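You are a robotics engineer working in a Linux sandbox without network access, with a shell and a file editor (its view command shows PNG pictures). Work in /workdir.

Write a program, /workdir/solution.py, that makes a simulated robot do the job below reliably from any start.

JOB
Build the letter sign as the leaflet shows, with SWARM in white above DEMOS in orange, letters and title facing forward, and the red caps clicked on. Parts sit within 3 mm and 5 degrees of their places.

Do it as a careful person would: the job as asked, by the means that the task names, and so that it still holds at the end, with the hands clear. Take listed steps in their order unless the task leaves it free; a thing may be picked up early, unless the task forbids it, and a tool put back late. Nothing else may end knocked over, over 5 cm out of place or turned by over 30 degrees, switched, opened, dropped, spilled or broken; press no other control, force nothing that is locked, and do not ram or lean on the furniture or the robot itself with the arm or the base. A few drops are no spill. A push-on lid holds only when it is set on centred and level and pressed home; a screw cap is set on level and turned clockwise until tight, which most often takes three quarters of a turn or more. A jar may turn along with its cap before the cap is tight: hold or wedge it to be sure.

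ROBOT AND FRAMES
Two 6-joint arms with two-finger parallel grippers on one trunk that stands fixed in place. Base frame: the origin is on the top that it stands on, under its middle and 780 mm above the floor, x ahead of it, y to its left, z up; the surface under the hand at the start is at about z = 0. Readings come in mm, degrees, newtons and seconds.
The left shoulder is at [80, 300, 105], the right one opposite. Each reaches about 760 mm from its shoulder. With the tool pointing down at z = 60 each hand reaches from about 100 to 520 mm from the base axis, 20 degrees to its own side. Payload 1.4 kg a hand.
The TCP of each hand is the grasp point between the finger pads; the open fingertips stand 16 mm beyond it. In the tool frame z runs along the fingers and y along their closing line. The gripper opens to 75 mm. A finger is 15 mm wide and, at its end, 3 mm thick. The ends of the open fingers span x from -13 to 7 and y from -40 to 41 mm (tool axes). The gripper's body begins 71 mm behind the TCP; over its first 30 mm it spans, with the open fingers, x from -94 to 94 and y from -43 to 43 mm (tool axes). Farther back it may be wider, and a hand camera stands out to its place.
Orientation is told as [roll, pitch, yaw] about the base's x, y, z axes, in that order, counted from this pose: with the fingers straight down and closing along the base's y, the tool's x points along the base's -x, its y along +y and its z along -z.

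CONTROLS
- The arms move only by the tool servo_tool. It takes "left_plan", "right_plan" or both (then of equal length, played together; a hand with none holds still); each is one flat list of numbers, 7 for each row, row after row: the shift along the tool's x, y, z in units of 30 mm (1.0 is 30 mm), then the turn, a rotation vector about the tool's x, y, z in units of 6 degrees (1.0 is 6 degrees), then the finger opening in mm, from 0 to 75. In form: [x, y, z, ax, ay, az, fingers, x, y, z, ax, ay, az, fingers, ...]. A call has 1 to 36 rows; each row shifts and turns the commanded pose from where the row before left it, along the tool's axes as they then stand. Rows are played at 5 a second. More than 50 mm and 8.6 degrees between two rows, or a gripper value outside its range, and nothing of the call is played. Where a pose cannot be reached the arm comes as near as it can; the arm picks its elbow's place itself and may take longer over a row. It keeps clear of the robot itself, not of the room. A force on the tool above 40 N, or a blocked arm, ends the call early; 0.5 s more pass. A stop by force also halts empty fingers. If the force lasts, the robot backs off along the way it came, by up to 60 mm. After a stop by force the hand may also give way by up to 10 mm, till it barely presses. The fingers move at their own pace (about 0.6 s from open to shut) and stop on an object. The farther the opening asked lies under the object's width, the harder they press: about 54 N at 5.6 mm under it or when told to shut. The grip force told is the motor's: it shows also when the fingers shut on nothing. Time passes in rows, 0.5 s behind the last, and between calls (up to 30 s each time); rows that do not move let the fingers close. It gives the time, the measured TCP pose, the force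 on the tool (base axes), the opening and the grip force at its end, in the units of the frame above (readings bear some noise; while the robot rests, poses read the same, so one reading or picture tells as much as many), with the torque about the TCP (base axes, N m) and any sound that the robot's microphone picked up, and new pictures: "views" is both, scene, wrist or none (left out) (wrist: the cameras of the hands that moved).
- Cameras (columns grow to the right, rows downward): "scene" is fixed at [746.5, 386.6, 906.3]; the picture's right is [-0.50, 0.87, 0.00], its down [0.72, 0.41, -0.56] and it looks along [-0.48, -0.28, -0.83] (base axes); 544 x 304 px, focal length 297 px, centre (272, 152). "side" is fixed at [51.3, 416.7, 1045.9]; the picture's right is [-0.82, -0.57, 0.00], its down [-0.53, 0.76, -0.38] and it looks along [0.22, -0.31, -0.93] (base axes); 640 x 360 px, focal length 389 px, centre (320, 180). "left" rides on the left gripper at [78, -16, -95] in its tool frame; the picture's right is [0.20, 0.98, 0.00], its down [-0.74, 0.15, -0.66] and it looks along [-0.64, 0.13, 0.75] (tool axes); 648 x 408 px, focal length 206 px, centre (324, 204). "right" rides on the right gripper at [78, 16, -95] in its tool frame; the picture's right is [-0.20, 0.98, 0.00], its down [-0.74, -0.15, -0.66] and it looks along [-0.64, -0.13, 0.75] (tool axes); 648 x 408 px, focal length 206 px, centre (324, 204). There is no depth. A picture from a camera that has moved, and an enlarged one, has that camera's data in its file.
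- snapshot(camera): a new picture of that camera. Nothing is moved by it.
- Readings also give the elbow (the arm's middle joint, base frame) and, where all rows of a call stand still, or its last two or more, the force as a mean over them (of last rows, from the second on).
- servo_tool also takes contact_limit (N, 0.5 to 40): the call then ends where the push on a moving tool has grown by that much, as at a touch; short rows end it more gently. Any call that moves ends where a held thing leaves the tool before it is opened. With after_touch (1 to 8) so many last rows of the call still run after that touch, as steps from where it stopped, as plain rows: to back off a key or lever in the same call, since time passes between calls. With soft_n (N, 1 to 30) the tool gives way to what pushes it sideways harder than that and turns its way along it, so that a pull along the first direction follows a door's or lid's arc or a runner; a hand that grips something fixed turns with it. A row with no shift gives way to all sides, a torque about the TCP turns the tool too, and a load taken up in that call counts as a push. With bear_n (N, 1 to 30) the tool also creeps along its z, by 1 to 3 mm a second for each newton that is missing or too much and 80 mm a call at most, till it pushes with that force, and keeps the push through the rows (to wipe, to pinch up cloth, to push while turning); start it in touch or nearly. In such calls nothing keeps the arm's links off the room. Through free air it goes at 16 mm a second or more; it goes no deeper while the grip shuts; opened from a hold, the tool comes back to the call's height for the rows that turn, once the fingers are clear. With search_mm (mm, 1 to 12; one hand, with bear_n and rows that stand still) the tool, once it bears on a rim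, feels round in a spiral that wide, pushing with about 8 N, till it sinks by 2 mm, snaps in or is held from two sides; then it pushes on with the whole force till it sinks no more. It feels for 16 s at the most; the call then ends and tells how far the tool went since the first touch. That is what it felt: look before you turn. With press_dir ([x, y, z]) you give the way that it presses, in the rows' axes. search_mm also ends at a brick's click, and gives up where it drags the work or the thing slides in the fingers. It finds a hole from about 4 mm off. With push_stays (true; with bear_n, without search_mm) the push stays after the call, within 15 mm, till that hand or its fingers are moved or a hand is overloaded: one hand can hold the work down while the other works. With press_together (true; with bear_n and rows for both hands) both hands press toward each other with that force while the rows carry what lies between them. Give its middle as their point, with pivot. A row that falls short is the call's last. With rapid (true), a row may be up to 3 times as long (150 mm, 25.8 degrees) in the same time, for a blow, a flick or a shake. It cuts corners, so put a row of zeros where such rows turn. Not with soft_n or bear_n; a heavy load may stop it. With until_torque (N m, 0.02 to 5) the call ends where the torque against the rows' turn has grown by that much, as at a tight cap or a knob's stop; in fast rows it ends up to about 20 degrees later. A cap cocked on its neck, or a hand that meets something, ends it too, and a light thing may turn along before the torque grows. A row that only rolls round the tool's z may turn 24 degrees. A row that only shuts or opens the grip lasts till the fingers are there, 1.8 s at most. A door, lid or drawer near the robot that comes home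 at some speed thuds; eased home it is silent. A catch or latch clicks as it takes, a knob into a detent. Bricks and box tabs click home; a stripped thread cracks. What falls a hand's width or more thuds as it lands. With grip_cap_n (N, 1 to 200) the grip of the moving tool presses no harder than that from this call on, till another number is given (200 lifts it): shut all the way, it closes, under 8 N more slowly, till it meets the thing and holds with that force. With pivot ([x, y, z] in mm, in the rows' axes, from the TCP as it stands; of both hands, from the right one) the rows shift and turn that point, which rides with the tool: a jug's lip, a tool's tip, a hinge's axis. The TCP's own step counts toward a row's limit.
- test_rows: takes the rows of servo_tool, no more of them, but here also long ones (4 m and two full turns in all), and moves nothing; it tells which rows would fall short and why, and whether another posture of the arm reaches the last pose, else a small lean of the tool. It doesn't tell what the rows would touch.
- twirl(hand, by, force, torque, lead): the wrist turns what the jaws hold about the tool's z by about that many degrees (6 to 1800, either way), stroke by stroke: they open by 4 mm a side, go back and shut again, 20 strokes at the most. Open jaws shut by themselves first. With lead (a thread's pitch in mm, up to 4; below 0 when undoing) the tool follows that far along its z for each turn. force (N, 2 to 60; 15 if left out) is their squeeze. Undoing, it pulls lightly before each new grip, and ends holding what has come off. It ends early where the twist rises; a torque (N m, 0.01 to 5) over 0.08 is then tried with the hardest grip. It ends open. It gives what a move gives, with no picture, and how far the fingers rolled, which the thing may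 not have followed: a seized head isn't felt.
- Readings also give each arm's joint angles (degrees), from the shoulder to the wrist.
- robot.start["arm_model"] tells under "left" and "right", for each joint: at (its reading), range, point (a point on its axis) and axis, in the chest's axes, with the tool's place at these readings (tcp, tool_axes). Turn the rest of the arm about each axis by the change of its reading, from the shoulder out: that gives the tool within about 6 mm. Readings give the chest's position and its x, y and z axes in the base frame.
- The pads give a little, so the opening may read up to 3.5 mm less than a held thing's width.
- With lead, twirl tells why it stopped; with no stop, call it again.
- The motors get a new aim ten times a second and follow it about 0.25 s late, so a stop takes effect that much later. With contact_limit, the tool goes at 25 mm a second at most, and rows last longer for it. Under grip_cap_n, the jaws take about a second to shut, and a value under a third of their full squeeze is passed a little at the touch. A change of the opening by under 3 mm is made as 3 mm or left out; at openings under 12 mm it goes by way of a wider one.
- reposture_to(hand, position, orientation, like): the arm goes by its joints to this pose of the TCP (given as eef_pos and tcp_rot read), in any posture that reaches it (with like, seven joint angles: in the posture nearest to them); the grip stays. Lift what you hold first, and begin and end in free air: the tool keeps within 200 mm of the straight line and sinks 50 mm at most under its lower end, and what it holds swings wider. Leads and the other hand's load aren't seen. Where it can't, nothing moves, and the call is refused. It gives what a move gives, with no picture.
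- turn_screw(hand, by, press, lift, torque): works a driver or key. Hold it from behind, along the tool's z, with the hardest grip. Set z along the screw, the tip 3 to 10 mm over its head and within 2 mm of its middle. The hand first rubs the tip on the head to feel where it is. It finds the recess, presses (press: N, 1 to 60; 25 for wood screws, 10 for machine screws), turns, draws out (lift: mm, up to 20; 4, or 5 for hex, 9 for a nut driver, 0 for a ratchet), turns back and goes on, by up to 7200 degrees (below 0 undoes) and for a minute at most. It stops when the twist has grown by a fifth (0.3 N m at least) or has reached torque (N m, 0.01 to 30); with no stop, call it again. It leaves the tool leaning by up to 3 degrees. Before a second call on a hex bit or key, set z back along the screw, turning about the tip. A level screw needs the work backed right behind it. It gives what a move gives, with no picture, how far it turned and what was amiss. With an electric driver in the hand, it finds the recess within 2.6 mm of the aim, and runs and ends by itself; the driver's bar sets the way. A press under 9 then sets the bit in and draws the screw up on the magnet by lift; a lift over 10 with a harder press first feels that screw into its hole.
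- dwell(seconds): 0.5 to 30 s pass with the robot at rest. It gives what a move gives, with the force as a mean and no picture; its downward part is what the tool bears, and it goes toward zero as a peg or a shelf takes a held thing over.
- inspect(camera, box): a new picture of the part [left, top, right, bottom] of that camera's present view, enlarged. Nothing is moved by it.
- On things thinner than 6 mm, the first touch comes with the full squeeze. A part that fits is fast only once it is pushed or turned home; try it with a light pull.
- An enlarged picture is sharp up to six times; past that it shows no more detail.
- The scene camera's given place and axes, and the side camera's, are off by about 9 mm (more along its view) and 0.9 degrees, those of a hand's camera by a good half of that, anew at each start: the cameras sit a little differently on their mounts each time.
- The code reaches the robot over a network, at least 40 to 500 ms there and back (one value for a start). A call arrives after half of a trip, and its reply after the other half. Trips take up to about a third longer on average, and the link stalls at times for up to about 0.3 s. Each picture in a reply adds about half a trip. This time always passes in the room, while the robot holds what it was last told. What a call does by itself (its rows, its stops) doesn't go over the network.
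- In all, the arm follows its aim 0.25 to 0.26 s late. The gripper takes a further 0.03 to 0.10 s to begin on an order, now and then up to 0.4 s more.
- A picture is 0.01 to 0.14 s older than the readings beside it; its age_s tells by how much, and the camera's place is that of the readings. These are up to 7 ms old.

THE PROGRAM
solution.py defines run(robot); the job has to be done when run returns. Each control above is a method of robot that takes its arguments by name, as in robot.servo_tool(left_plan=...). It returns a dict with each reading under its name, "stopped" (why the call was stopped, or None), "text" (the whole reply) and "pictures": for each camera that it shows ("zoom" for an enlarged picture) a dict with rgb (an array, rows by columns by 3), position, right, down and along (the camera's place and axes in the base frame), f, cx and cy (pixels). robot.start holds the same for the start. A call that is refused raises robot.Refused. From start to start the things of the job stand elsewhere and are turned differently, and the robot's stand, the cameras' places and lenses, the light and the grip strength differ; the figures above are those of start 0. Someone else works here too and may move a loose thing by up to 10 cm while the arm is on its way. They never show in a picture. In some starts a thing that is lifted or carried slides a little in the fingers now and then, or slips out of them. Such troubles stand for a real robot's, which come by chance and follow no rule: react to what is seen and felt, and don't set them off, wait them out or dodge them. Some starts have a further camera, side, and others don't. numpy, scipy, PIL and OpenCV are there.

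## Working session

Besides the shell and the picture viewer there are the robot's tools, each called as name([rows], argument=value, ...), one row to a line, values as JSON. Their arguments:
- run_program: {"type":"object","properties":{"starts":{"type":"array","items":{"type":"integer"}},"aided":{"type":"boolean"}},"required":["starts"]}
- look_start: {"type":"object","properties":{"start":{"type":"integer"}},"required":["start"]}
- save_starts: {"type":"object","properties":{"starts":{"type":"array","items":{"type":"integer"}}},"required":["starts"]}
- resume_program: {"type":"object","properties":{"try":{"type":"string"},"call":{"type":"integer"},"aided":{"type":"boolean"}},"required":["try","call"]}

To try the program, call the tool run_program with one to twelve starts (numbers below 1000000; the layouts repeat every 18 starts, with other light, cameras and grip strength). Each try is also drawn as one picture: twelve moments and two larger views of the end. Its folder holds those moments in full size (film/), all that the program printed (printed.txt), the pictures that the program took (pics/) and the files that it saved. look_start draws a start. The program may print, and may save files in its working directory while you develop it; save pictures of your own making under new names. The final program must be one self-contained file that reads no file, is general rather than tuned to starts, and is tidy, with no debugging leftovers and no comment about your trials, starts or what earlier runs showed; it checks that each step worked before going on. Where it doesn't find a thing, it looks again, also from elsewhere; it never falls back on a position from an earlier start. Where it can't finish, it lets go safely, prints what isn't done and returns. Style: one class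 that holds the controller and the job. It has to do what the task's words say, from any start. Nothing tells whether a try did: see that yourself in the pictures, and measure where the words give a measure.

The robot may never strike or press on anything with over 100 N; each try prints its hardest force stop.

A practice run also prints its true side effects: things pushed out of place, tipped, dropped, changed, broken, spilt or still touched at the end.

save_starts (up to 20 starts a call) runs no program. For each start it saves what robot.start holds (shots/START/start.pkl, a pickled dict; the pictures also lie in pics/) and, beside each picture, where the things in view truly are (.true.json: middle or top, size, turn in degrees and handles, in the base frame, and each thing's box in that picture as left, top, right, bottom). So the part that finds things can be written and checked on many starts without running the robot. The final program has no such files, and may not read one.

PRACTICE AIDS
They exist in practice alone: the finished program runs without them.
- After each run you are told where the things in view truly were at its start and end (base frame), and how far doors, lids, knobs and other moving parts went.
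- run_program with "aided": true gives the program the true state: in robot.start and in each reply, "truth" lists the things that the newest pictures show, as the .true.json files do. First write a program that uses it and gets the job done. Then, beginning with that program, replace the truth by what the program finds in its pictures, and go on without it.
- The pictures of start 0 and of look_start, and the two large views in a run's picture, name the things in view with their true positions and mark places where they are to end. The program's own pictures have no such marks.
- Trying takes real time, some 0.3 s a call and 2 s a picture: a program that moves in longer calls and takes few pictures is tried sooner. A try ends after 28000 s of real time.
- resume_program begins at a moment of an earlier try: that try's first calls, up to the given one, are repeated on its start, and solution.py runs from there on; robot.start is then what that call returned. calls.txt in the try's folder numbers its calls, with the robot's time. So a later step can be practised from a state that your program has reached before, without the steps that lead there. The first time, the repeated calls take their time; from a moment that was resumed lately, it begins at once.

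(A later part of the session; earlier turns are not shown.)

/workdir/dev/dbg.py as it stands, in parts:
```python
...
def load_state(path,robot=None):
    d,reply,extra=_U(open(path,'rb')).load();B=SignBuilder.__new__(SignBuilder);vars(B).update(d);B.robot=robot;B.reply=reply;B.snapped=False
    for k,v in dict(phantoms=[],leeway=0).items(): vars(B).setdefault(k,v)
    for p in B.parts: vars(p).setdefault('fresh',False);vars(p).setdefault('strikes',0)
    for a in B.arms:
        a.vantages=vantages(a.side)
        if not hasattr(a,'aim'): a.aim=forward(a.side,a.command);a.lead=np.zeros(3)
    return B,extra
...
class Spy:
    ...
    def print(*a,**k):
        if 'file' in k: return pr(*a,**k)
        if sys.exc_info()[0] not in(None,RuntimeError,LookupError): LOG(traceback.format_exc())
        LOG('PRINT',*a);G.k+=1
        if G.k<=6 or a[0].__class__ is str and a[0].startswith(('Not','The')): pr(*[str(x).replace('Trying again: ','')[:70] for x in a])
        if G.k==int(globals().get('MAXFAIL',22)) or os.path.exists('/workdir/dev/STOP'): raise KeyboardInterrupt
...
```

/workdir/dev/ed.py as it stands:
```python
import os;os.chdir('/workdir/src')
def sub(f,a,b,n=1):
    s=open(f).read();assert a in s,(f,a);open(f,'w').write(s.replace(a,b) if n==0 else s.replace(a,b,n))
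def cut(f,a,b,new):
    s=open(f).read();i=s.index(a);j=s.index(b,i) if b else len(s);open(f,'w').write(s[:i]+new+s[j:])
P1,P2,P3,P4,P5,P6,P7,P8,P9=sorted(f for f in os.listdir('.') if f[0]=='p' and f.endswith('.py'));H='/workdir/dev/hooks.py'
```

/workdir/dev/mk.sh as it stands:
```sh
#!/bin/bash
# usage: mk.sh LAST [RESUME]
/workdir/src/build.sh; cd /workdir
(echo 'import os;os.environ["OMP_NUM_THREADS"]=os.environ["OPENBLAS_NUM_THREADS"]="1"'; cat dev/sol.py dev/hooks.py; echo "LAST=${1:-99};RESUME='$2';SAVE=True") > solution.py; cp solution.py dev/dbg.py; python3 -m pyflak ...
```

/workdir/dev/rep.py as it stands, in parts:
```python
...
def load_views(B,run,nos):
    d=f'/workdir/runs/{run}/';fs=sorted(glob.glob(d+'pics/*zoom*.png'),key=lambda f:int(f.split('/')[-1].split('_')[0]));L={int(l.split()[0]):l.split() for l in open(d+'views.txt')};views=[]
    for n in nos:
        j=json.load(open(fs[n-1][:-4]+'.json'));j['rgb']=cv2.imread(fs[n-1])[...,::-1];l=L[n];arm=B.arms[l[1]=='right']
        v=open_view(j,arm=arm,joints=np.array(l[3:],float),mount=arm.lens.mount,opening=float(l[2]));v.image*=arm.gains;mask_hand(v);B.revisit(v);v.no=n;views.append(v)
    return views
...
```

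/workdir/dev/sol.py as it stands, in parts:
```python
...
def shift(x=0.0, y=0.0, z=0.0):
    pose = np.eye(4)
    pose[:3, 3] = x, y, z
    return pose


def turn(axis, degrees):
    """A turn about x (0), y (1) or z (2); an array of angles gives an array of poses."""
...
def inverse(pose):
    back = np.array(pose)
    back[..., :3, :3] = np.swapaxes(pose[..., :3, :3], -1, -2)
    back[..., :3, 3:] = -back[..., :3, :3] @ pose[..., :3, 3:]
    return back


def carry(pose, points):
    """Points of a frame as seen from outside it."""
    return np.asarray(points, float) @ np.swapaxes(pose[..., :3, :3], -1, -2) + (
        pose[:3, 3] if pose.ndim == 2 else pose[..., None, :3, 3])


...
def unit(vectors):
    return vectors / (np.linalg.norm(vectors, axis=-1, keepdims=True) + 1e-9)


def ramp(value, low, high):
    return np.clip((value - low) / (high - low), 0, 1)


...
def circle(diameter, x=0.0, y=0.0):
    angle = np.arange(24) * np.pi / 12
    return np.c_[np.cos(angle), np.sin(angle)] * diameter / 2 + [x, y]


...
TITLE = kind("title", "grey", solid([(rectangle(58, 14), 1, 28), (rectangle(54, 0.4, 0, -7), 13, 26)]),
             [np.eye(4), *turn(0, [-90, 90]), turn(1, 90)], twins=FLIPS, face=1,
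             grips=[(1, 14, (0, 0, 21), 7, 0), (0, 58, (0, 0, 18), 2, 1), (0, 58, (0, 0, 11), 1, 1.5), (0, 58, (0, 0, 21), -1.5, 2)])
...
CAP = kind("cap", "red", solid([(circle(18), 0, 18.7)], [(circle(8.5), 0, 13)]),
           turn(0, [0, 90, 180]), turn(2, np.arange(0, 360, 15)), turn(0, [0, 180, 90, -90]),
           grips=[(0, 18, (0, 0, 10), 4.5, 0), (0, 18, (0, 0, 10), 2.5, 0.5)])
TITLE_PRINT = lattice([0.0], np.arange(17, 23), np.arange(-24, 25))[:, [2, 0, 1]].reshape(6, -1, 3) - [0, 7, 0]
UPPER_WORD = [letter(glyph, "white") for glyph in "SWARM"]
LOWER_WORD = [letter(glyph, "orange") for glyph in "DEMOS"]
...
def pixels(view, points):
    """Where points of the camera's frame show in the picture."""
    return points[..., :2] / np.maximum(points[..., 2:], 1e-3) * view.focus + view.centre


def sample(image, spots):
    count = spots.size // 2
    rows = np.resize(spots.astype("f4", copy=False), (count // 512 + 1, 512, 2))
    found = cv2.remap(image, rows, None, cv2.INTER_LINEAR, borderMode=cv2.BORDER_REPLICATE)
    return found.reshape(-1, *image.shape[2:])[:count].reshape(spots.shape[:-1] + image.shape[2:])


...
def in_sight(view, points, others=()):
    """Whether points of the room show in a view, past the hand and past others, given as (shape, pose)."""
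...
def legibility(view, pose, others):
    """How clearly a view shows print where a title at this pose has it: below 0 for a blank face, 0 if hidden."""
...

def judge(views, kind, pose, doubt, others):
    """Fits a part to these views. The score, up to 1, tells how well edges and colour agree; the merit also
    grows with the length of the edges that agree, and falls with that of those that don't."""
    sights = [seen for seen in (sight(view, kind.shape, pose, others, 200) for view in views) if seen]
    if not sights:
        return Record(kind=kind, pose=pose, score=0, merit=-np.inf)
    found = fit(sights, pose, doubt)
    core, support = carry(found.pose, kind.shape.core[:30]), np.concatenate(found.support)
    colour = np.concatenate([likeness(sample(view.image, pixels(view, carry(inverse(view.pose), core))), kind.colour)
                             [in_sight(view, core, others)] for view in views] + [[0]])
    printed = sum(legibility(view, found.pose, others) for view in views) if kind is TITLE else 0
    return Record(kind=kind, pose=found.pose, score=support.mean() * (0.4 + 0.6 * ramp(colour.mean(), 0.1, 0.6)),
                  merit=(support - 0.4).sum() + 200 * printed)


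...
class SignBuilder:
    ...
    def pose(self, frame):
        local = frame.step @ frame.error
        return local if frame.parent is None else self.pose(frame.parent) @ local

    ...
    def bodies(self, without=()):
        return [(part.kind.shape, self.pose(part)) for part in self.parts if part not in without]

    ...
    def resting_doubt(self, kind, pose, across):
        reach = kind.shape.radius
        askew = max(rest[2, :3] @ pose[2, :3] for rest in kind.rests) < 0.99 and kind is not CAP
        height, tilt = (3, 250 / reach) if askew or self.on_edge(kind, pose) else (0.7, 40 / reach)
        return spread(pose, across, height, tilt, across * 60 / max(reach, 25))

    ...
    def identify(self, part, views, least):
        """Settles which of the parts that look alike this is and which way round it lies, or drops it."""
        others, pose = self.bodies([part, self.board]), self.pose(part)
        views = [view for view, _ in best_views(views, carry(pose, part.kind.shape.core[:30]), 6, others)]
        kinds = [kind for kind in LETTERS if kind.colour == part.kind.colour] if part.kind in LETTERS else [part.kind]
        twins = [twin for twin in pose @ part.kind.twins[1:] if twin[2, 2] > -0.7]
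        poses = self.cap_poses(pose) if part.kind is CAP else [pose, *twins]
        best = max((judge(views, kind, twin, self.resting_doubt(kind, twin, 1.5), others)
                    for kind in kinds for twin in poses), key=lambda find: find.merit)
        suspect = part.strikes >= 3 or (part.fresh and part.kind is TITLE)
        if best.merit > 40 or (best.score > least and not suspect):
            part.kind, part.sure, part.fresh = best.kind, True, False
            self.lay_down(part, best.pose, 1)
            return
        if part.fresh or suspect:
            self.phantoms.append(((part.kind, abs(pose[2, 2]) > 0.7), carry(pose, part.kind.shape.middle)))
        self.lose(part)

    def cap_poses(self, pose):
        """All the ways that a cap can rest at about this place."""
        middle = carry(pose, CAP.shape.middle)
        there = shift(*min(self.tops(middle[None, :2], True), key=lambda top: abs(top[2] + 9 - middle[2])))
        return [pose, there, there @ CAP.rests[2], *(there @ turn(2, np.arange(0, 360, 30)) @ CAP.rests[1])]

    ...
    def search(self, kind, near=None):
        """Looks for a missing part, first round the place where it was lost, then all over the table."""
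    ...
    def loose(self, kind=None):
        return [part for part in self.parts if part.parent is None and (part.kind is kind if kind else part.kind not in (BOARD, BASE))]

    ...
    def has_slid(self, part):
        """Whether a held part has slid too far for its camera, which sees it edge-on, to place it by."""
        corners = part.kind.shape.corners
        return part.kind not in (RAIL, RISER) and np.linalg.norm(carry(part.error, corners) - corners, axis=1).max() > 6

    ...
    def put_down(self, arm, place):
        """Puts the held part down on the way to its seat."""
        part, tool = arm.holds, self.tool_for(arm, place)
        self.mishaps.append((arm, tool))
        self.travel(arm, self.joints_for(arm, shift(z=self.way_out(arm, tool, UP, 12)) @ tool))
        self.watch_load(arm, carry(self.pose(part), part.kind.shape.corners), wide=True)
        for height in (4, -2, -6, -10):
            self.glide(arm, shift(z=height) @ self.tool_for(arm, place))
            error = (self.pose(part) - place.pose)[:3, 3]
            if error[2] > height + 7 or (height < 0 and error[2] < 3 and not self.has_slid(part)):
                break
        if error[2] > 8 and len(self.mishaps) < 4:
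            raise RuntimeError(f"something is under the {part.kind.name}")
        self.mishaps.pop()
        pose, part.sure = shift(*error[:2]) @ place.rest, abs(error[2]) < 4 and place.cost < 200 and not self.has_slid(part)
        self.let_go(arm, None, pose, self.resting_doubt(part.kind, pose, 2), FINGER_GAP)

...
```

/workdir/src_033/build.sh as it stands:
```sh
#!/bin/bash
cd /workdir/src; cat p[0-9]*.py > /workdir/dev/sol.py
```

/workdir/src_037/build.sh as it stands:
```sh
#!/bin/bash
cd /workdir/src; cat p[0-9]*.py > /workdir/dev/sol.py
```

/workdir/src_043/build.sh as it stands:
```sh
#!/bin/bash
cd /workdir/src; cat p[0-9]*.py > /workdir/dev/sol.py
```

```bash
cd /workdir/dev; cat > q9.py <<'E'
from rep import *
import re,sys
CAP_END = np.c_[np.vstack([circle(13), circle(5)]), np.zeros(48)]
def ends(view,pose,others):
    out=[]
    for end,name in ((pose,'open'),(pose@CAP.twins[1],'shut')):
        points=carry(end,CAP_END);c=unit(points.mean(0)-view.pose[:3,3])@end[:3,2]
        if c>0.15 and in_sight(view,points,others).all():
            ring,bore=np.log(sample(view.image,pixels(view,carry(inverse(view.pose),points))).sum(1)+20).reshape(2,-1)
            out.append(f"{name}:{abs(bore-np.median(ring)).mean():.2f}(c{c:.2f})")
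    return out
for run in sorted(glob.glob('/workdir/runs/04[34]_start*')):
    name=run.split('/')[-1]
    B,_=load_state(run+'/state1.pkl')
    for l in open(run+'/log.txt'):
        if 'SEAT 1 ' in l: break
        m=re.search(r'IDENT cap.*-> cap@\[(.*?)\] yaw(\S+) tilt(\d+) \[(.*?)\]',l)
        if not m: continue
        p=np.array(m[1].split(),float);nos=eval('['+m[4]+']')
        cap=min(B.loose(CAP),key=lambda c:np.linalg.norm(carry(B.pose(c),CAP.shape.middle)-p))
        others=B.bodies([B.board,cap]);res=[]
        for v in load_views(B,name,nos):
            j=judge([v],CAP,B.pose(cap),B.resting_doubt(CAP,B.pose(cap),1.5),others);res+=ends(v,j.pose,others)
        print(name,p,'tilt',m[3],' '.join(res))
E
python3 q9.py
```

```text
043_start90 [359. 365.  15.] tilt 0 shut:0.39(c0.95) shut:0.10(c0.66) shut:0.30(c0.79)
043_start90 [470. 354.  15.] tilt 0 shut:0.14(c0.84) shut:0.02(c0.84)
043_start90 [430. 414.  15.] tilt 0 shut:0.04(c0.82) shut:0.08(c0.58) shut:0.19(c0.77)
043_start90 [440. 530.  15.] tilt 0 shut:0.09(c0.61) shut:0.06(c0.54) shut:0.08(c0.51)
043_start91 [466. 450.  15.] tilt 0 shut:0.04(c0.87) shut:0.05(c0.60)
043_start91 [434. 403.  15.] tilt 0 shut:0.26(c0.91) shut:0.07(c0.58)
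043_start91 [466. 500.  15.] tilt 0 shut:0.11(c0.74) shut:0.09(c0.64)
043_start91 [285. 567.  15.] tilt 0 shut:0.08(c0.63) shut:0.05(c0.63) shut:0.35(c0.91)
043_start92 [375. 346.  15.] tilt 0 shut:0.05(c0.68) shut:0.30(c0.84) shut:0.34(c0.85)
043_start92 [467. 396.  15.] tilt 0 shut:0.04(c0.59) shut:0.23(c0.90) shut:0.04(c0.77)
043_start92 [466. 295.  15.] tilt 0 shut:0.02(c0.69) shut:0.23(c0.92)
043_start92 [424. 448.  15.] tilt 0 shut:0.08(c0.69) shut:0.05(c0.61)
043_start93 [474. 295.  15.] tilt 0 shut:0.34(c0.93) shut:0.06(c0.65)
043_start93 [450. 382.  15.] tilt 0 shut:0.51(c0.91) shut:0.16(c0.79) shut:0.05(c0.51)
043_start93 [384. 461.  15.] tilt 0 shut:0.25(c0.70) shut:0.07(c0.57)
043_start93 [429. 331.  15.] tilt 0 shut:0.35(c0.88) shut:0.07(c0.64)
043_start94 [478. 356.  15.] tilt 0 shut:0.08(c0.72) shut:0.25(c0.94)
043_start94 [479. 456.  15.] tilt 0 shut:0.09(c0.68) shut:0.04(c0.70) shut:0.22(c0.87)
043_start94 [225. 372.  15.] tilt 0 shut:0.48(c0.93) shut:0.21(c0.82) shut:0.11(c0.64)
043_start94 [261. 521.  15.] tilt 0 shut:0.11(c0.68) shut:0.26(c0.90)
043_start95 [414. 359.  15.] tilt 0 shut:0.12(c0.76) shut:0.06(c0.69) shut:0.23(c0.84)
043_start95 [414. 460.  15.] tilt 0 shut:0.07(c0.85) shut:0.21(c0.92)
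043_start95 [391. 424.  15.] tilt 0 shut:0.22(c0.92) shut:0.18(c0.86)
043_start95 [142. 497.   9.] tilt 90 open:0.90(c0.66) open:0.97(c0.31) shut:0.11(c0.61)
043_start96 [464. 201.  15.] tilt 0 shut:0.24(c0.91) shut:0.04(c0.62) shut:0.04(c0.59)
043_start96 [425. 278.  15.] tilt 0 shut:0.21(c0.84) shut:0.03(c0.47) shut:0.04(c0.57)
043_start96 [443. 239.  15.] tilt 0 shut:0.27(c0.89) shut:0.03(c0.54) shut:0.04(c0.69)
043_start96 [328. 382.  15.] tilt 0 shut:0.13(c0.59) shut:0.07(c0.45) shut:0.13(c0.73)
043_start97 [428. 317.  15.] tilt 0 shut:0.04(c0.59) shut:0.16(c0.84)
043_start97 [425. 457.  15.] tilt 0 shut:0.10(c0.75) shut:0.17(c0.83)
043_start97 [441. 401.  15.] tilt 0 shut:0.09(c0.68) shut:0.40(c0.93)
043_start97 [423. 359.  15.] tilt 0 shut:0.12(c0.69) shut:0.11(c0.72)
043_start98 [273. 390.  15.] tilt 0 shut:0.10(c0.53) shut:0.04(c0.71) shut:0.27(c0.88)
043_start98 [471. 332.  15.] tilt 0 shut:0.05(c0.64) shut:0.09(c0.63)
043_start98 [430. 266.  15.] tilt 0 shut:0.05(c0.61) shut:0.23(c0.76)
043_start98 [201. 263.   9.] tilt 90 open:0.85(c0.44)
044_start100 [246. 317.  15.] tilt 0 shut:0.13(c0.56) shut:0.14(c0.77) shut:0.26(c0.86)
044_start100 [421. 183.  15.] tilt 0 shut:0.06(c0.59) shut:0.13(c0.85)
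044_start100 [464. 233.  15.] tilt 0 shut:0.07(c0.69) shut:0.28(c0.94)
044_start100 [375. 223.  15.] tilt 0 shut:0.18(c0.82) shut:0.49(c0.87)
044_start101 [359. 246.  15.] tilt 0 shut:0.09(c0.67) shut:0.12(c0.79)
044_start101 [162. 364.  15.] tilt 0 shut:0.36(c0.92) shut:0.33(c0.87)
044_start101 [378. 415.  15.] tilt 0 shut:0.12(c0.79) shut:0.11(c0.74) shut:0.07(c0.65)
044_start101 [376. 368.  15.] tilt 0 shut:0.17(c0.78) shut:0.33(c0.85) shut:0.13(c0.80)
044_start102 [240. 216.  15.] tilt 0 shut:0.22(c0.86) shut:0.19(c0.85) shut:0.18(c0.66)
044_start102 [233. 386.  15.] tilt 0 shut:0.12(c0.74) shut:0.11(c0.53) shut:0.37(c0.90)
044_start102 [476. 186.  15.] tilt 0 shut:0.23(c0.90) shut:0.26(c0.96) shut:0.03(c0.60)
044_start102 [451. 267.  15.] tilt 0 shut:0.03(c0.73) shut:0.34(c0.94)
044_start103 [272. 228.  15.] tilt 0 shut:0.19(c0.79) shut:0.28(c0.65) shut:0.23(c0.77)
044_start103 [467. 306.  15.] tilt 0 shut:0.07(c0.72) shut:0.04(c0.60)
044_start103 [431. 343.  15.] tilt 0 shut:0.11(c0.77) shut:0.05(c0.55) shut:0.25(c0.93)
044_start103 [204. 291.  12.] tilt 21 shut:0.10(c0.72) shut:0.04(c0.34) shut:0.12(c0.86)
044_start104 [458. 289.  15.] tilt 0 shut:0.05(c0.60) shut:0.03(c0.52) shut:0.28(c0.92)
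044_start104 [470. 347.  15.] tilt 0 shut:0.04(c0.64) shut:0.02(c0.83) shut:0.29(c0.93)
044_start104 [400. 475.  15.] tilt 0 shut:0.19(c0.84) shut:0.22(c0.72)
044_start104 [470. 397.  15.] tilt 0 shut:0.05(c0.69) shut:0.39(c0.93)
044_start105 [461. 254.  15.] tilt 0 shut:0.05(c0.51) shut:0.25(c0.90) shut:0.07(c0.62)
044_start105 [297. 379.  15.] tilt 0 shut:0.10(c0.79) shut:0.15(c0.72)
044_start105 [415. 294.  15.] tilt 0 shut:0.20(c0.82) shut:0.15(c0.77) shut:0.23(c0.92)
044_start105 [419. 238.  15.] tilt 0 shut:0.37(c0.95) shut:0.09(c0.65) shut:0.37(c0.99)
044_start106 [462. 495.  15.] tilt 0 shut:0.06(c0.61) shut:0.07(c0.61) shut:0.32(c0.96)
044_start106 [435. 390.  15.] tilt 0 shut:0.08(c0.55) shut:0.08(c0.70) shut:0.18(c0.74)
044_start106 [453. 437.  15.] tilt 0 shut:0.03(c0.60) shut:0.09(c0.66) shut:0.23(c0.85)
044_start106 [428. 555.  15.] tilt 0 shut:0.07(c0.67) shut:0.13(c0.61) shut:0.55(c0.95)
044_start107 [477. 221.  15.] tilt 0 shut:0.03(c0.53) shut:0.07(c0.66) shut:0.13(c0.79)
044_start107 [460. 413.  15.] tilt 0 shut:0.07(c0.47) shut:0.22(c0.92) shut:0.07(c0.75)
044_start107 [443. 293.  15.] tilt 0 shut:0.03(c0.55) shut:0.15(c0.85) shut:0.17(c0.80)
044_start107 [441. 353.  15.] tilt 0 shut:0.35(c0.94) shut:0.14(c0.74) shut:0.42(c0.90)
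044_start99 [466. 300.  15.] tilt 0 shut:0.03(c0.62) shut:0.03(c0.49) shut:0.15(c0.80)
044_start99 [447. 336.  15.] tilt 0 shut:0.08(c0.60) shut:0.20(c0.87) shut:0.03(c0.84)
044_start99 [466. 401.  15.] tilt 0 shut:0.06(c0.57) shut:0.17(c0.87) shut:0.35(c0.99)
044_start99 [416. 504.   9.] tilt 92 shut:0.46(c0.43) shut:0.35(c0.46) shut:0.37(c0.19)
```

```bash
cd /workdir/dev; sed -i 's/{abs(bore-np.median(ring)).mean():.2f}/{np.median(ring)-np.percentile(bore,25):.2f}/; s/\.sum(1)+20)/[:,0]+10)/' q9.py; sed -i "s#04\[34\]_start\*#0[34][347]_start*#" q9.py; python3 q9.py > q9.out 2>&1; python3 - <<'E'
import re,numpy as np
t=open('/workdir/dev/q9.out').read()
for n in('open','shut'):
    v=np.array([(float(a),float(b)) for a,b in re.findall(n+r':(\S+?)\(c(\S+?)\)',t)]);print(n,len(v),np.percentile(v[:,0],[0,1,10,50,90,97,99,100]).round(2))
for l in t.split('\n'):
    if 'open' in l or re.search(r'shut:(0\.[1-9]|1)',l) or 'tilt 0' not in l: print(l)
E
```

```text
Traceback (most recent call last):
  File "<stdin>", line 4, in <module>
IndexError: too many indices for array: array is 1-dimensional, but 2 were indexed
```

```bash
cd /workdir/dev; tail -5 q9.out; sed -i "s#0\[34\]\[347\]_start\*#04[34]_start*#" q9.py; python3 q9.py > q9.out 2>&1; python3 - <<'E'
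import re,numpy as np
t=open('/workdir/dev/q9.out').read()
for n in('open','shut'):
    v=np.array([(float(a),float(b)) for a,b in re.findall(n+r':(\S+?)\(c(\S+?)\)',t)]);print(n,len(v),np.percentile(v[:,0],[0,1,10,50,90,97,99,100]).round(2))
for l in t.split('\n'):
    if 'open' in l or re.search(r'shut:(0\.[1-9]|1)',l) or 'tilt 0' not in l: print(l)
E
```

```text
        ~~~~~~~~~~^^^^^^^^^^^^^^^^^^^
  File "/workdir/dev/dbg.py", line 2108, in load_state
    d,reply,extra=_U(open(path,'rb')).load();B=SignBuilder.__new__(SignBuilder);vars(B).update(d);B.robot=robot;B.reply=reply;B.snapped=False
                     ~~~~^^^^^^^^^^^
FileNotFoundError: [Errno 2] No such file or directory: '/workdir/runs/033_start45/state1.pkl'
open 3 [0.95 0.95 0.98 1.1  1.1  1.1  1.1  1.1 ]
shut 182 [-0.16 -0.1  -0.04 -0.01  0.05  0.09  0.18  0.71]
043_start95 [142. 497.   9.] tilt 90 open:1.10(c0.66) open:0.95(c0.31) shut:0.02(c0.61)
043_start97 [423. 359.  15.] tilt 0 shut:0.11(c0.69) shut:-0.02(c0.72)
043_start98 [201. 263.   9.] tilt 90 open:1.10(c0.44)
044_start101 [359. 246.  15.] tilt 0 shut:0.00(c0.67) shut:0.15(c0.79)
044_start103 [204. 291.  12.] tilt 21 shut:0.02(c0.72) shut:-0.00(c0.34) shut:-0.00(c0.86)
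044_start107 [477. 221.  15.] tilt 0 shut:-0.02(c0.53) shut:0.12(c0.66) shut:-0.02(c0.79)
044_start99 [416. 504.   9.] tilt 92 shut:0.71(c0.43) shut:0.31(c0.46) shut:0.08(c0.19)
```

```bash
cd /workdir/dev; cat > e_.py <<'E'
from ed import *
sub(P2,'''UPPER_WORD = [''','''CAP_END = np.vstack([circle(13), circle(5)]) @ np.eye(2, 3)
UPPER_WORD = [''')
sub(P4,'''def judge(views, kind, pose, doubt, others):''','''def hollowness(view, pose, others):
    """How clearly a view shows a dark hole where a cap at this pose has it: below 0 for a shut end, 0 if hidden."""
    points = carry(pose, CAP_END)
    if unit(pose[:3, 3] - view.pose[:3, 3]) @ pose[:3, 2] < 0.3 or not in_sight(view, points, others).all():
        return 0
    rim, bore = np.log(sample(view.image, pixels(view, carry(inverse(view.pose), points)))[:, 0] + 10).reshape(2, -1)
    return ramp(np.median(rim) - np.percentile(bore, 25), 0.1, 0.4) - 0.5


def markings(view, kind, pose, others):
    """What a view adds to the merit of a pose by the title's print, or takes from it by a cap's ends."""
    if kind is CAP:
        return 40 * (min(0, hollowness(view, pose, others)) - max(0, hollowness(view, pose @ CAP.twins[1], others)))
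    return 200 * legibility(view, pose, others) if kind is TITLE else 0


def judge(views, kind, pose, doubt, others):''')
sub(P4,'''    printed = sum(legibility(view, found.pose, others) for view in views) if kind is TITLE else 0
''','')
sub(P4,'''merit=(support - 0.4).sum() + 200 * printed)''','''merit=(support - 0.4).sum() + sum(markings(view, kind, found.pose, others) for view in views))''')
sub(P6,'''        poses = self.cap_poses(pose) if part.kind is CAP else [pose, *twins]
        best = max((judge(views, kind, twin, self.resting_doubt(kind, twin, 1.5), others)
                    for kind in kinds for twin in poses), key=lambda find: find.merit)
''','''        finds, poses = [], [pose, *twins]
        for _ in range(1 + (part.kind is CAP)):
            finds += [judge(views, kind, twin, self.resting_doubt(kind, twin, 1.5), others)
                      for kind in kinds for twin in (self.cap_poses(pose) if kind is CAP else poses)]
            best = max(finds, key=lambda find: find.merit)
            pose = best.pose
''')
sub(P6,'''        return [pose, there, there @ CAP.rests[2], *(''','''        return [pose, pose @ CAP.twins[1], there, there @ CAP.rests[2], *(''')
sub(P9,'''        pose, part.sure = shift(*error[:2]) @ place.rest, abs(error[2]) < 4 and place.cost < 200 and not self.has_slid(part)
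''','''        pose, suspect = shift(*error[:2]) @ place.rest, part.kind is CAP or part.strikes or self.has_slid(part)
        part.sure = abs(error[2]) < 4 and place.cost < 200 and not suspect
''')
E
python3 e_.py; grep -n "def identify" -A22 ../src/p6*.py; cat ../src/p8*.py
```

```text
158:    def identify(self, part, views, least):
159-        """Settles which of the parts that look alike this is and which way round it lies, or drops it."""
160-        others, pose = self.bodies([part, self.board]), self.pose(part)
161-        views = [view for view, _ in best_views(views, carry(pose, part.kind.shape.core[:30]), 6, others)]
162-        kinds = [kind for kind in LETTERS if kind.colour == part.kind.colour] if part.kind in LETTERS else [part.kind]
163-        twins = [twin for twin in pose @ part.kind.twins[1:] if twin[2, 2] > -0.7]
164-        finds, poses = [], [pose, *twins]
165-        for _ in range(1 + (part.kind is CAP)):
166-            finds += [judge(views, kind, twin, self.resting_doubt(kind, twin, 1.5), others)
167-                      for kind in kinds for twin in (self.cap_poses(pose) if kind is CAP else poses)]
168-            best = max(finds, key=lambda find: find.merit)
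169-            pose = best.pose
170-        suspect = part.strikes >= 3 or (part.fresh and part.kind is TITLE)
171-        if best.merit > 40 or (best.score > least and not suspect):
172-            part.kind, part.sure, part.fresh = best.kind, True, False
173-            self.lay_down(part, best.pose, 1)
174-            return
175-        if part.fresh or suspect:
176-            self.phantoms.append(((part.kind, abs(pose[2, 2]) > 0.7), carry(pose, part.kind.shape.middle)))
177-        self.lose(part)
178-
179-    def cap_poses(self, pose):
180-        """All the ways that a cap can rest at about this place."""

    # ------------------------------------------------------------ choosing grasps

    def goal(self, seat):
        """A seat's pose in the room. A rail on the risers follows their pins."""
        pose = (self.pose(seat.on.part) if seat.on.part else self.goal(seat.on)) @ seat.pose
        if seat.pins and all(pin.part for pin in seat.pins):
            left, right = (carry(inverse(pose) @ self.pose(pin.part), [0, 0, 95]) for pin in seat.pins)
            pose = pose @ shift(*(left + right)[:2] / 2) @ turn(2, (right - left)[1] / (2 * PIN_X) / DEGREE)
        return pose

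    def grasp_costs(self, arm, part, poses, grasps, seat=None):
        """The cost of each grasp on a part at each of these poses; infinite where the hand can't be there."""
        tools = poses[:, None] @ grasps.poses
        lean = 180 - tilt_of(tools)
        steepest = 62 if seat is None else 19 if seat.kind is CAP else 32
        costs = np.where(lean < steepest, grasps.costs + 3 * (lean / steepest) ** 2, np.inf)
        at = np.nonzero(lean < steepest)
        joints = self.joints_for(arm, np.array([tools[at], shift(z=seat.depth + 14 if seat else 20) @ tools[at], tools[at] @ shift(z=-30)]), 1)
        room = np.minimum(joint_room(joints), body_gap(joints) * 0.7 + 0.5).min(0)
        costs[at] += np.where(room > 2.5 - self.leeway / 3, 3 * ramp(room, 12, 2.5) ** 2, np.inf)
        boxes, left = self.obstacles(arm, [part]), np.argwhere(np.isfinite(costs))
        for first in range(0, len(left), 2000):
            at = tuple(left[first:first + 2000].T)
            openings = grasps.widths[at[1]] + 2 * (RELEASE_GAP if seat else FINGER_GAP)
            gaps = clearances(carry(tools[at], skin_at(openings)), boxes)
            costs[at] += np.where(gaps.min(1) > 1 - self.leeway, ((9 - gaps).clip(0) ** 2).sum(1) / 16, np.inf)
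            costs[at] += 12 * ramp(clearances(carry(tools[at], wake_at(openings)), boxes).min(1), 8, 0) ** 2
        for culprit, tool in self.mishaps:
            if culprit is arm:
                costs += 4 * (np.linalg.norm(tools[..., :3, 3] - tool[:3, 3], axis=-1) < 40) * ramp(
                    (tools[..., :3, :3] * tool[:3, :3]).sum((-1, -2)), 2.6, 3)
        return costs

    def free_spots(self, part):
        """Open, level places to put a part down: some that both arms reach, and some for each arm alone."""
        spots = self.tiles(30, 15) @ np.eye(2, 3)
        spots[:, 2] = self.ground(spots)
        rim = spots[:, None] + circle(min(2 * part.kind.shape.radius, 110) + 12) @ np.eye(2, 3)
        spots = spots[np.ptp(self.ground(rim), axis=1) == 0]
        discs = spots[:, None] + np.vstack([circle(size)[::2] for size in (30, 70, 120, 170)]) @ np.eye(2, 3) + 10 * UP
        gaps = clearances(discs.reshape(-1, 1, 3), self.obstacles(self.busy, [part], False)).min(1).reshape(len(spots), -1)
        merit = gaps.clip(0).mean(1) - 100 * (gaps[:, :24].min(1) < 5)
        reach = np.array([np.linalg.norm((spots - SHOULDER[side])[:, :2], axis=1) for side in SIDES])
        chosen = []
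        for strain in [(reach.max(0) - 380).clip(0)] * 4 + list((abs(reach - 330) - 50).clip(0)):
            chosen.append(spots[np.argmax(merit - strain / 8)])
            merit -= 100 * (np.linalg.norm(spots - chosen[-1], axis=1) < 50)
        return chosen

    def stages(self, part):
        """Poses in which a part can be put down on the way, and slightly tilted ones from which it drops into these."""
        kind, upright = part.kind, tilt_of(self.pose(part)) < 30
        rests = [kind.rests[0]]
        if not upright:
            rests.append(max(kind.rests, key=lambda rest: rest[2, :3] @ self.pose(part)[2, :3]))
        if rests[-1][2, 2] < -0.5:
            rests.append(kind.rests[1])
        level = np.array([shift(*spot) @ yaw @ rest for spot in self.free_spots(part) for rest in rests
                          for yaw in turn(2, np.arange(0, 360, 15 if upright else 30))])
        points = kind.shape.points[::len(kind.shape.points) // 100 + 1]
        level = level[clearances(carry(level, points), self.obstacles(self.busy, [part], False)).min(1) > 10]
        poses = level @ turn(0, [0] if upright else [0, -12, 12])[:, None]
        lowest = carry(poses, kind.shape.points)[..., 2].min(-1)
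        poses[..., 2, 3] += lowest[0] - lowest
        return poses

    def places(self, part, detours):
        """Where a part may be let go, with the cost still to come from there, and each arm's least cost of each grasp.
        A part whose turn has not come may only be put down."""
        kind, places = part.kind, []
        seat = next(seat for seat in self.seats if seat.kind is kind and not seat.part)
        for (height, tilt, cost), alike in itertools.product(seat.releases, kind.alike):
            local = shift(z=height) @ turn(0, tilt) @ alike
            places.append(Record(seat=seat, local=local, pose=self.goal(seat) @ local, cost=cost))
        poses, ahead = np.array([place.pose for place in places]), np.array([[place.cost] for place in places])
        onward = np.array([(self.grasp_costs(arm, part, poses, kind.grasps, seat) + ahead).min(0) for arm in self.arms])
        roundabout = np.full_like(onward, np.inf)
        if seat is not self.seat:
            places, onward = [], onward.clip(None, 20)
        poses = self.stages(part) if detours else np.zeros(0)
        if poses.size:
            costs = np.array([self.grasp_costs(arm, part, poses.reshape(-1, 4, 4), kind.grasps) for arm in self.arms])
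            costs = costs.reshape(2, *poses.shape[:2], -1)
            for _ in range(3):
                ahead = DETOUR + (costs[:, 0] + onward[:, None]).min((0, 2)) + (np.arange(len(poses)) > 0)[:, None]
                roundabout = (costs + ahead[..., None]).min((1, 2))
                onward = np.minimum(onward, roundabout)
            places += [Record(seat=None, pose=poses[at], rest=poses[0, at[1]], cost=min(cost, 100))
                       for at, cost in np.ndenumerate(ahead)]
        return places, onward if seat is self.seat else roundabout

    def choose_grasp(self, parts):
        """The one of these parts, the arm and the grasp that lead to the part's seat at the least cost."""
        offers = []
        for detours in (False, True):
            for part in parts:
                kind, onward = part.kind, self.places(part, detours)[1]
                for arm, ahead in zip(self.arms, onward):
                    costs = self.grasp_costs(arm, part, self.pose(part) @ kind.alike, kind.grasps) + ahead
                    alike, grasp = np.unravel_index(costs.argmin(), costs.shape)
                    offers.append(Record(cost=costs.min(), part=part, arm=arm, width=kind.grasps.widths[grasp],
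                                         alike=kind.alike[alike], pose=kind.alike[alike] @ kind.grasps.poses[grasp]))
            best = min(offers, key=lambda offer: offer.cost)
            if best.cost < DETOUR + 3:
                break
        return best

    def hindrances(self, parts, cost):
        """The loose parts that make it much harder to bring one of these parts to its seat."""
        spots = np.array([self.goal(self.seat), *map(self.pose, parts)])[:, :3, 3]
        near = [part for part in self.loose() if part not in parts
                and np.linalg.norm(spots - self.pose(part)[:3, 3], axis=1).min() < 140 + part.kind.shape.radius]
        self.ignored, found = near, []
        least = self.choose_grasp(parts).cost
        for part in near if least < cost - DETOUR else ():
            self.ignored = [other for other in near if other is not part]
            if self.choose_grasp(parts).cost > least + 2.5:
                found.append(part)
        self.ignored = []
        return found

    def next_grasp(self):
        """The grasp on a part for the present seat, or on one that has to make way for it."""
        parts = self.loose(self.seat.kind)
        grasp = self.choose_grasp(parts)
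        if grasp.cost > 9 and (hindrances := self.hindrances(parts, grasp.cost)):
            clearing = self.choose_grasp(hindrances)
            grasp = clearing if np.isfinite(clearing.cost) else grasp
        if np.isinf(grasp.cost):
            for part in parts:
                self.mistrust(part)
            raise RuntimeError(f"no grasp on the {self.seat.kind.name} leads to its seat")
        return grasp

    def has_slid(self, part):
        """Whether a held part has slid too far for its camera, which sees it edge-on, to place it by."""
        corners = part.kind.shape.corners
        return part.kind not in (RAIL, RISER) and np.linalg.norm(carry(part.error, corners) - corners, axis=1).max() > 6

    def last_places(self, arm):
        """Where the held part came from, and places to let go with the fingers straight down, however it lies in them."""
        tools = np.array([shift(*spot) @ yaw @ DOWN for spot in self.free_spots(arm.holds) for yaw in turn(2, np.arange(0, 360, 30))])
        tools[:, 2, 3] += self.cloud(arm)[:, 2].max() + 3
        return [Record(seat=None, pose=pose, rest=pose, cost=150 if pose is arm.holds.origin else 200)
                for pose in [arm.holds.origin, *tools @ arm.holds.step @ arm.holds.error]]

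    def choose_place(self, arm):
        """Where the hand best lets go of what it holds. A part that has slid, or keeps missing its seat, is put down."""
        grasp = Record(poses=inverse(arm.holds.step @ arm.holds.error)[None], widths=np.array([arm.width]), costs=np.zeros(1))
        offers, regrasp = [(np.inf, None)], self.has_slid(arm.holds) or arm.holds.strikes >= 2
        for detours in (False, True):
            places = self.places(arm.holds, detours)[0] + (self.last_places(arm) if detours else [])
            for group in ([place for place in places if place.seat], [place for place in places if not place.seat]):
                if group and not (group[0].seat and regrasp):
                    costs = self.grasp_costs(arm, arm.holds, np.array([place.pose for place in group]), grasp, group[0].seat)
                    offers += [(cost + place.cost, place) for cost, place in zip(costs[:, 0], group)]
            cost, place = min(offers, key=lambda offer: offer[0])
            if cost < DETOUR + 3:
                break
        if place is None:
            raise RuntimeError(f"there is no place to put the {arm.holds.kind.name}")
        return place
```

```bash
cd /workdir/dev; cat > e_.py <<'E'
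from ed import *
sub(P6,'''        finds, poses = [], [pose, *twins]
        for _ in range(1 + (part.kind is CAP)):
            finds += [judge(views, kind, twin, self.resting_doubt(kind, twin, 1.5), others)
                      for kind in kinds for twin in (self.cap_poses(pose) if kind is CAP else poses)]
            best = max(finds, key=lambda find: find.merit)
            pose = best.pose
''','''        best = self.likeliest(views, kinds, self.cap_poses(pose) if part.kind is CAP else [pose, *twins], others)
        if part.kind is CAP:
            best = self.likeliest(views, kinds, self.cap_poses(best.pose), others)
''')
sub(P6,'''    def identify(self, part, views, least):''','''    def likeliest(self, views, kinds, poses, others):
        return max((judge(views, kind, pose, self.resting_doubt(kind, pose, 1.5), others)
                    for kind in kinds for pose in poses), key=lambda find: find.merit)

    def identify(self, part, views, least):''')
E
python3 e_.py; cat > q8.py <<'E'
from rep import *
B,_=load_state('/workdir/runs/044_start99/state9.pkl')
cap=[p for p in B.loose(CAP)][0];pose=B.pose(cap)
others=B.bodies([B.board,cap])
for nos in ([34,45,72],[34],[45],[72],[172],[176],[177]):
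    views=load_views(B,'044_start99',nos)
    if nos[0]>175: pose=shift(239,514,0)@turn(2,30)@CAP.rests[1]
    J=[judge(views,CAP,t,B.resting_doubt(CAP,t,1.5),others) for t in [pose,pose@CAP.twins[1]]]
    print(nos,[(round(j.merit),round(j.score,2)) for j in J])
views=load_views(B,'044_start99',[181]);pose=shift(239.7,515.8,0)
J=[judge(views,CAP,t,B.resting_doubt(CAP,t,1.5),others) for t in [pose,pose@CAP.twins[1]]]
print([(round(j.merit),round(j.score,2)) for j in J])
E
./mk.sh 9 /workdir/runs/044_start99/state9.pkl; python3 q8.py
```

```text
[34, 45, 72] [(-28, np.float64(0.35)), (-2, np.float64(0.48))]
[34] [(-3, np.float64(0.72)), (19, np.float64(0.65))]
[45] [(11, np.float64(0.78)), (26, np.float64(0.74))]
[72] [(17, np.float64(0.71)), (23, np.float64(0.71))]
[172] [(21, np.float64(0.8)), (26, np.float64(0.74))]
[176] [(5, np.float64(0.87)), (35, np.float64(0.79))]
[177] [(6, np.float64(0.9)), (37, np.float64(0.81))]
[(-2, np.float64(0.74)), (30, np.float64(0.75))]
```

resume_program(try="044_start99", call=355)

```text
start 99: the program ran to its end; ended at 673 s after 117 calls; force stops 0; side effects: none; picture: runs/045_start99/film.png
truly, at the start (base frame, mm): sign base middle [208.0, 73.0, 26.0], turned 98.0 degrees; title block middle [385.0, -256.0, 20.0], turned -8.0 degrees; letter rail middle [394.0, 82.0, 14.0], turned -90.0 degrees; letter rail middle [463.0, 82.0, 14.0], turned -90.0 degrees; square riser middle [457.0, -168.0, 55.0], turned -90.0 degrees; square riser middle [457.0, -243.0, 55.0], turned -90.0 degrees; sign letter s middle [262.0, -247.0, 32.0], turned 64.0 degrees; sign letter w middle [254.0, 298.0, 32.0], turned -155.0 degrees; sign letter a middle [333.0, 34.0, 32.0], turned -121.0 degrees; sign letter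 r middle [251.0, 353.0, 32.0], turned 14.0 degrees; sign letter m middle [402.0, 412.0, 32.0], turned -61.0 degrees; sign letter d middle [317.0, 327.0, 32.0], turned -90.0 degrees; sign letter e middle [214.0, -215.0, 32.0], turned 88.0 degrees; sign letter m middle [344.0, 145.0, 32.0], turned 78.0 degrees; sign letter o middle [359.0, -151.0, 32.0], turned -42.0 degrees; sign letter s middle [382.0, 327.0, 32.0], turned -90.0 degrees
truly, at the end (base frame, mm): sign base middle [207.0, 73.0, 26.0], turned 98.0 degrees; title block middle [256.0, 81.0, 27.0], turned 98.0 degrees; letter rail middle [225.0, 76.0, 29.0], turned -82.0 degrees; letter rail middle [165.0, 68.0, 86.0], turned -82.0 degrees; square riser middle [144.0, 227.0, 56.0], turned -82.0 degrees; square riser middle [191.0, -92.0, 58.0], turned 8.0 degrees; sign letter s middle [262.0, -247.0, 32.0], turned 64.0 degrees; sign letter w middle [254.0, 298.0, 32.0], turned -155.0 degrees; sign letter a middle [333.0, 34.0, 32.0], turned -121.0 degrees; sign letter r middle [251.0, 353.0, 32.0], turned 14.0 degrees; sign letter m middle [402.0, 412.0, 32.0], turned -61.0 degrees; sign letter d middle [317.0, 327.0, 32.0], turned -90.0 degrees; sign letter e middle [214.0, -215.0, 32.0], turned 88.0 degrees; sign letter m middle [344.0, 145.0, 32.0], turned 78.0 degrees; sign letter o middle [359.0, -151.0, 32.0], turned -42.0 degrees; sign letter s middle [382.0, 327.0, 32.0], turned -90.0 degrees
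Not done: white S, white W, white A, white R, white M, orange D, orang
```

```bash
cd /workdir; grep -n "SEAT\|IDENT\|PRINT\|GRASP\|PLACE\|HEARD\|VERIFY" runs/045_start99/log.txt | cut -c1-220; cat runs/045_start99/printed.txt
```

```text
2:[1 468s] SEAT 9 upper right cap cpu 2
3:[1 468s] GRASP upper right cap cap@[416 504   9] yaw-11 tilt91 left cost 26.2 w18.0 lean 8 at [ 0. 14. 10.]
14:[10 491s] PLACE stage [235. 523.   9.] tilt 90 lean 0
24:[25 512s] IDENT cap@[240 514  10] yaw30 tilt89 -> cap@[239 514   9] yaw-150 tilt90 [7, 9] cap 56/0.75 cap 55/0.75 cap 55/0.75
25:[25 512s] GRASP upper right cap cap@[239 514   9] yaw-150 tilt90 left cost 23.8 w18.0 lean 0 at [ 0. 14. 10.]
33:[32 536s] PLACE stage [235. 523.   9.] tilt 90 lean 0
43:[47 561s] IDENT cap@[240 516   9] yaw30 tilt91 -> cap@[240 515   9] yaw30 tilt90 [15, 17] cap 31/0.69 cap 31/0.69 cap 31/0.69
44:[47 561s] GRASP upper right cap cap@[240 515   9] yaw30 tilt90 left cost 16.8 w18.0 lean 42 at [ 0. 10. 19.]
52:[54 582s] PLACE stage [240. 515.   2.] tilt 12 lean 36
62:[69 607s] IDENT cap@[240 515   9] yaw60 tilt0 -> cap@[240 515   9] yaw58 tilt0 [23, 25] cap 40/0.78 cap 39/0.77 cap 39/0.77
63:[69 607s] GRASP upper right cap cap@[240 515   9] yaw58 tilt0 left cost 4.8 w18.0 lean 0 at [ 0.  0. 22.]
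71:[76 617s] PLACE stage [240. 515.   0.] tilt 0 lean 0
81:[91 635s] IDENT cap@[240 514   9] yaw27 tilt0 -> cap@[240 514   9] yaw28 tilt0 [31, 33] cap 40/0.77 cap 40/0.77 cap 39/0.77
82:[91 635s] GRASP upper right cap cap@[240 514   9] yaw28 tilt0 left cost 4.9 w18.0 lean 6 at [-0. -1. 24.]
90:[98 645s] PLACE upper right cap [143. 227.  94.] tilt 3 lean 7
106:[109 661s]   HEARD snap
112:[116 669s] VERIFY upper right cap [-0.3 -0.3  0.  -0.   0.9  0.2] ok
113:[116 669s] SEAT 10 white S cpu 63
115:[117 673s] PRINT Not done: white S, white W, white A, white R, white M, orange D, orange E, orange M, orange O, orange S
Not done: white S, white W, white A, white R, white M, orange D, orang
```

```bash
cd /workdir/dev; ./mk.sh 99; cp -r ../src ../src_046; grep -n "^LAST\|^RESUME" ../solution.py; wc -l sol.py
```

```text
2265:LAST=99;RESUME='';SAVE=True
2110 sol.py
```

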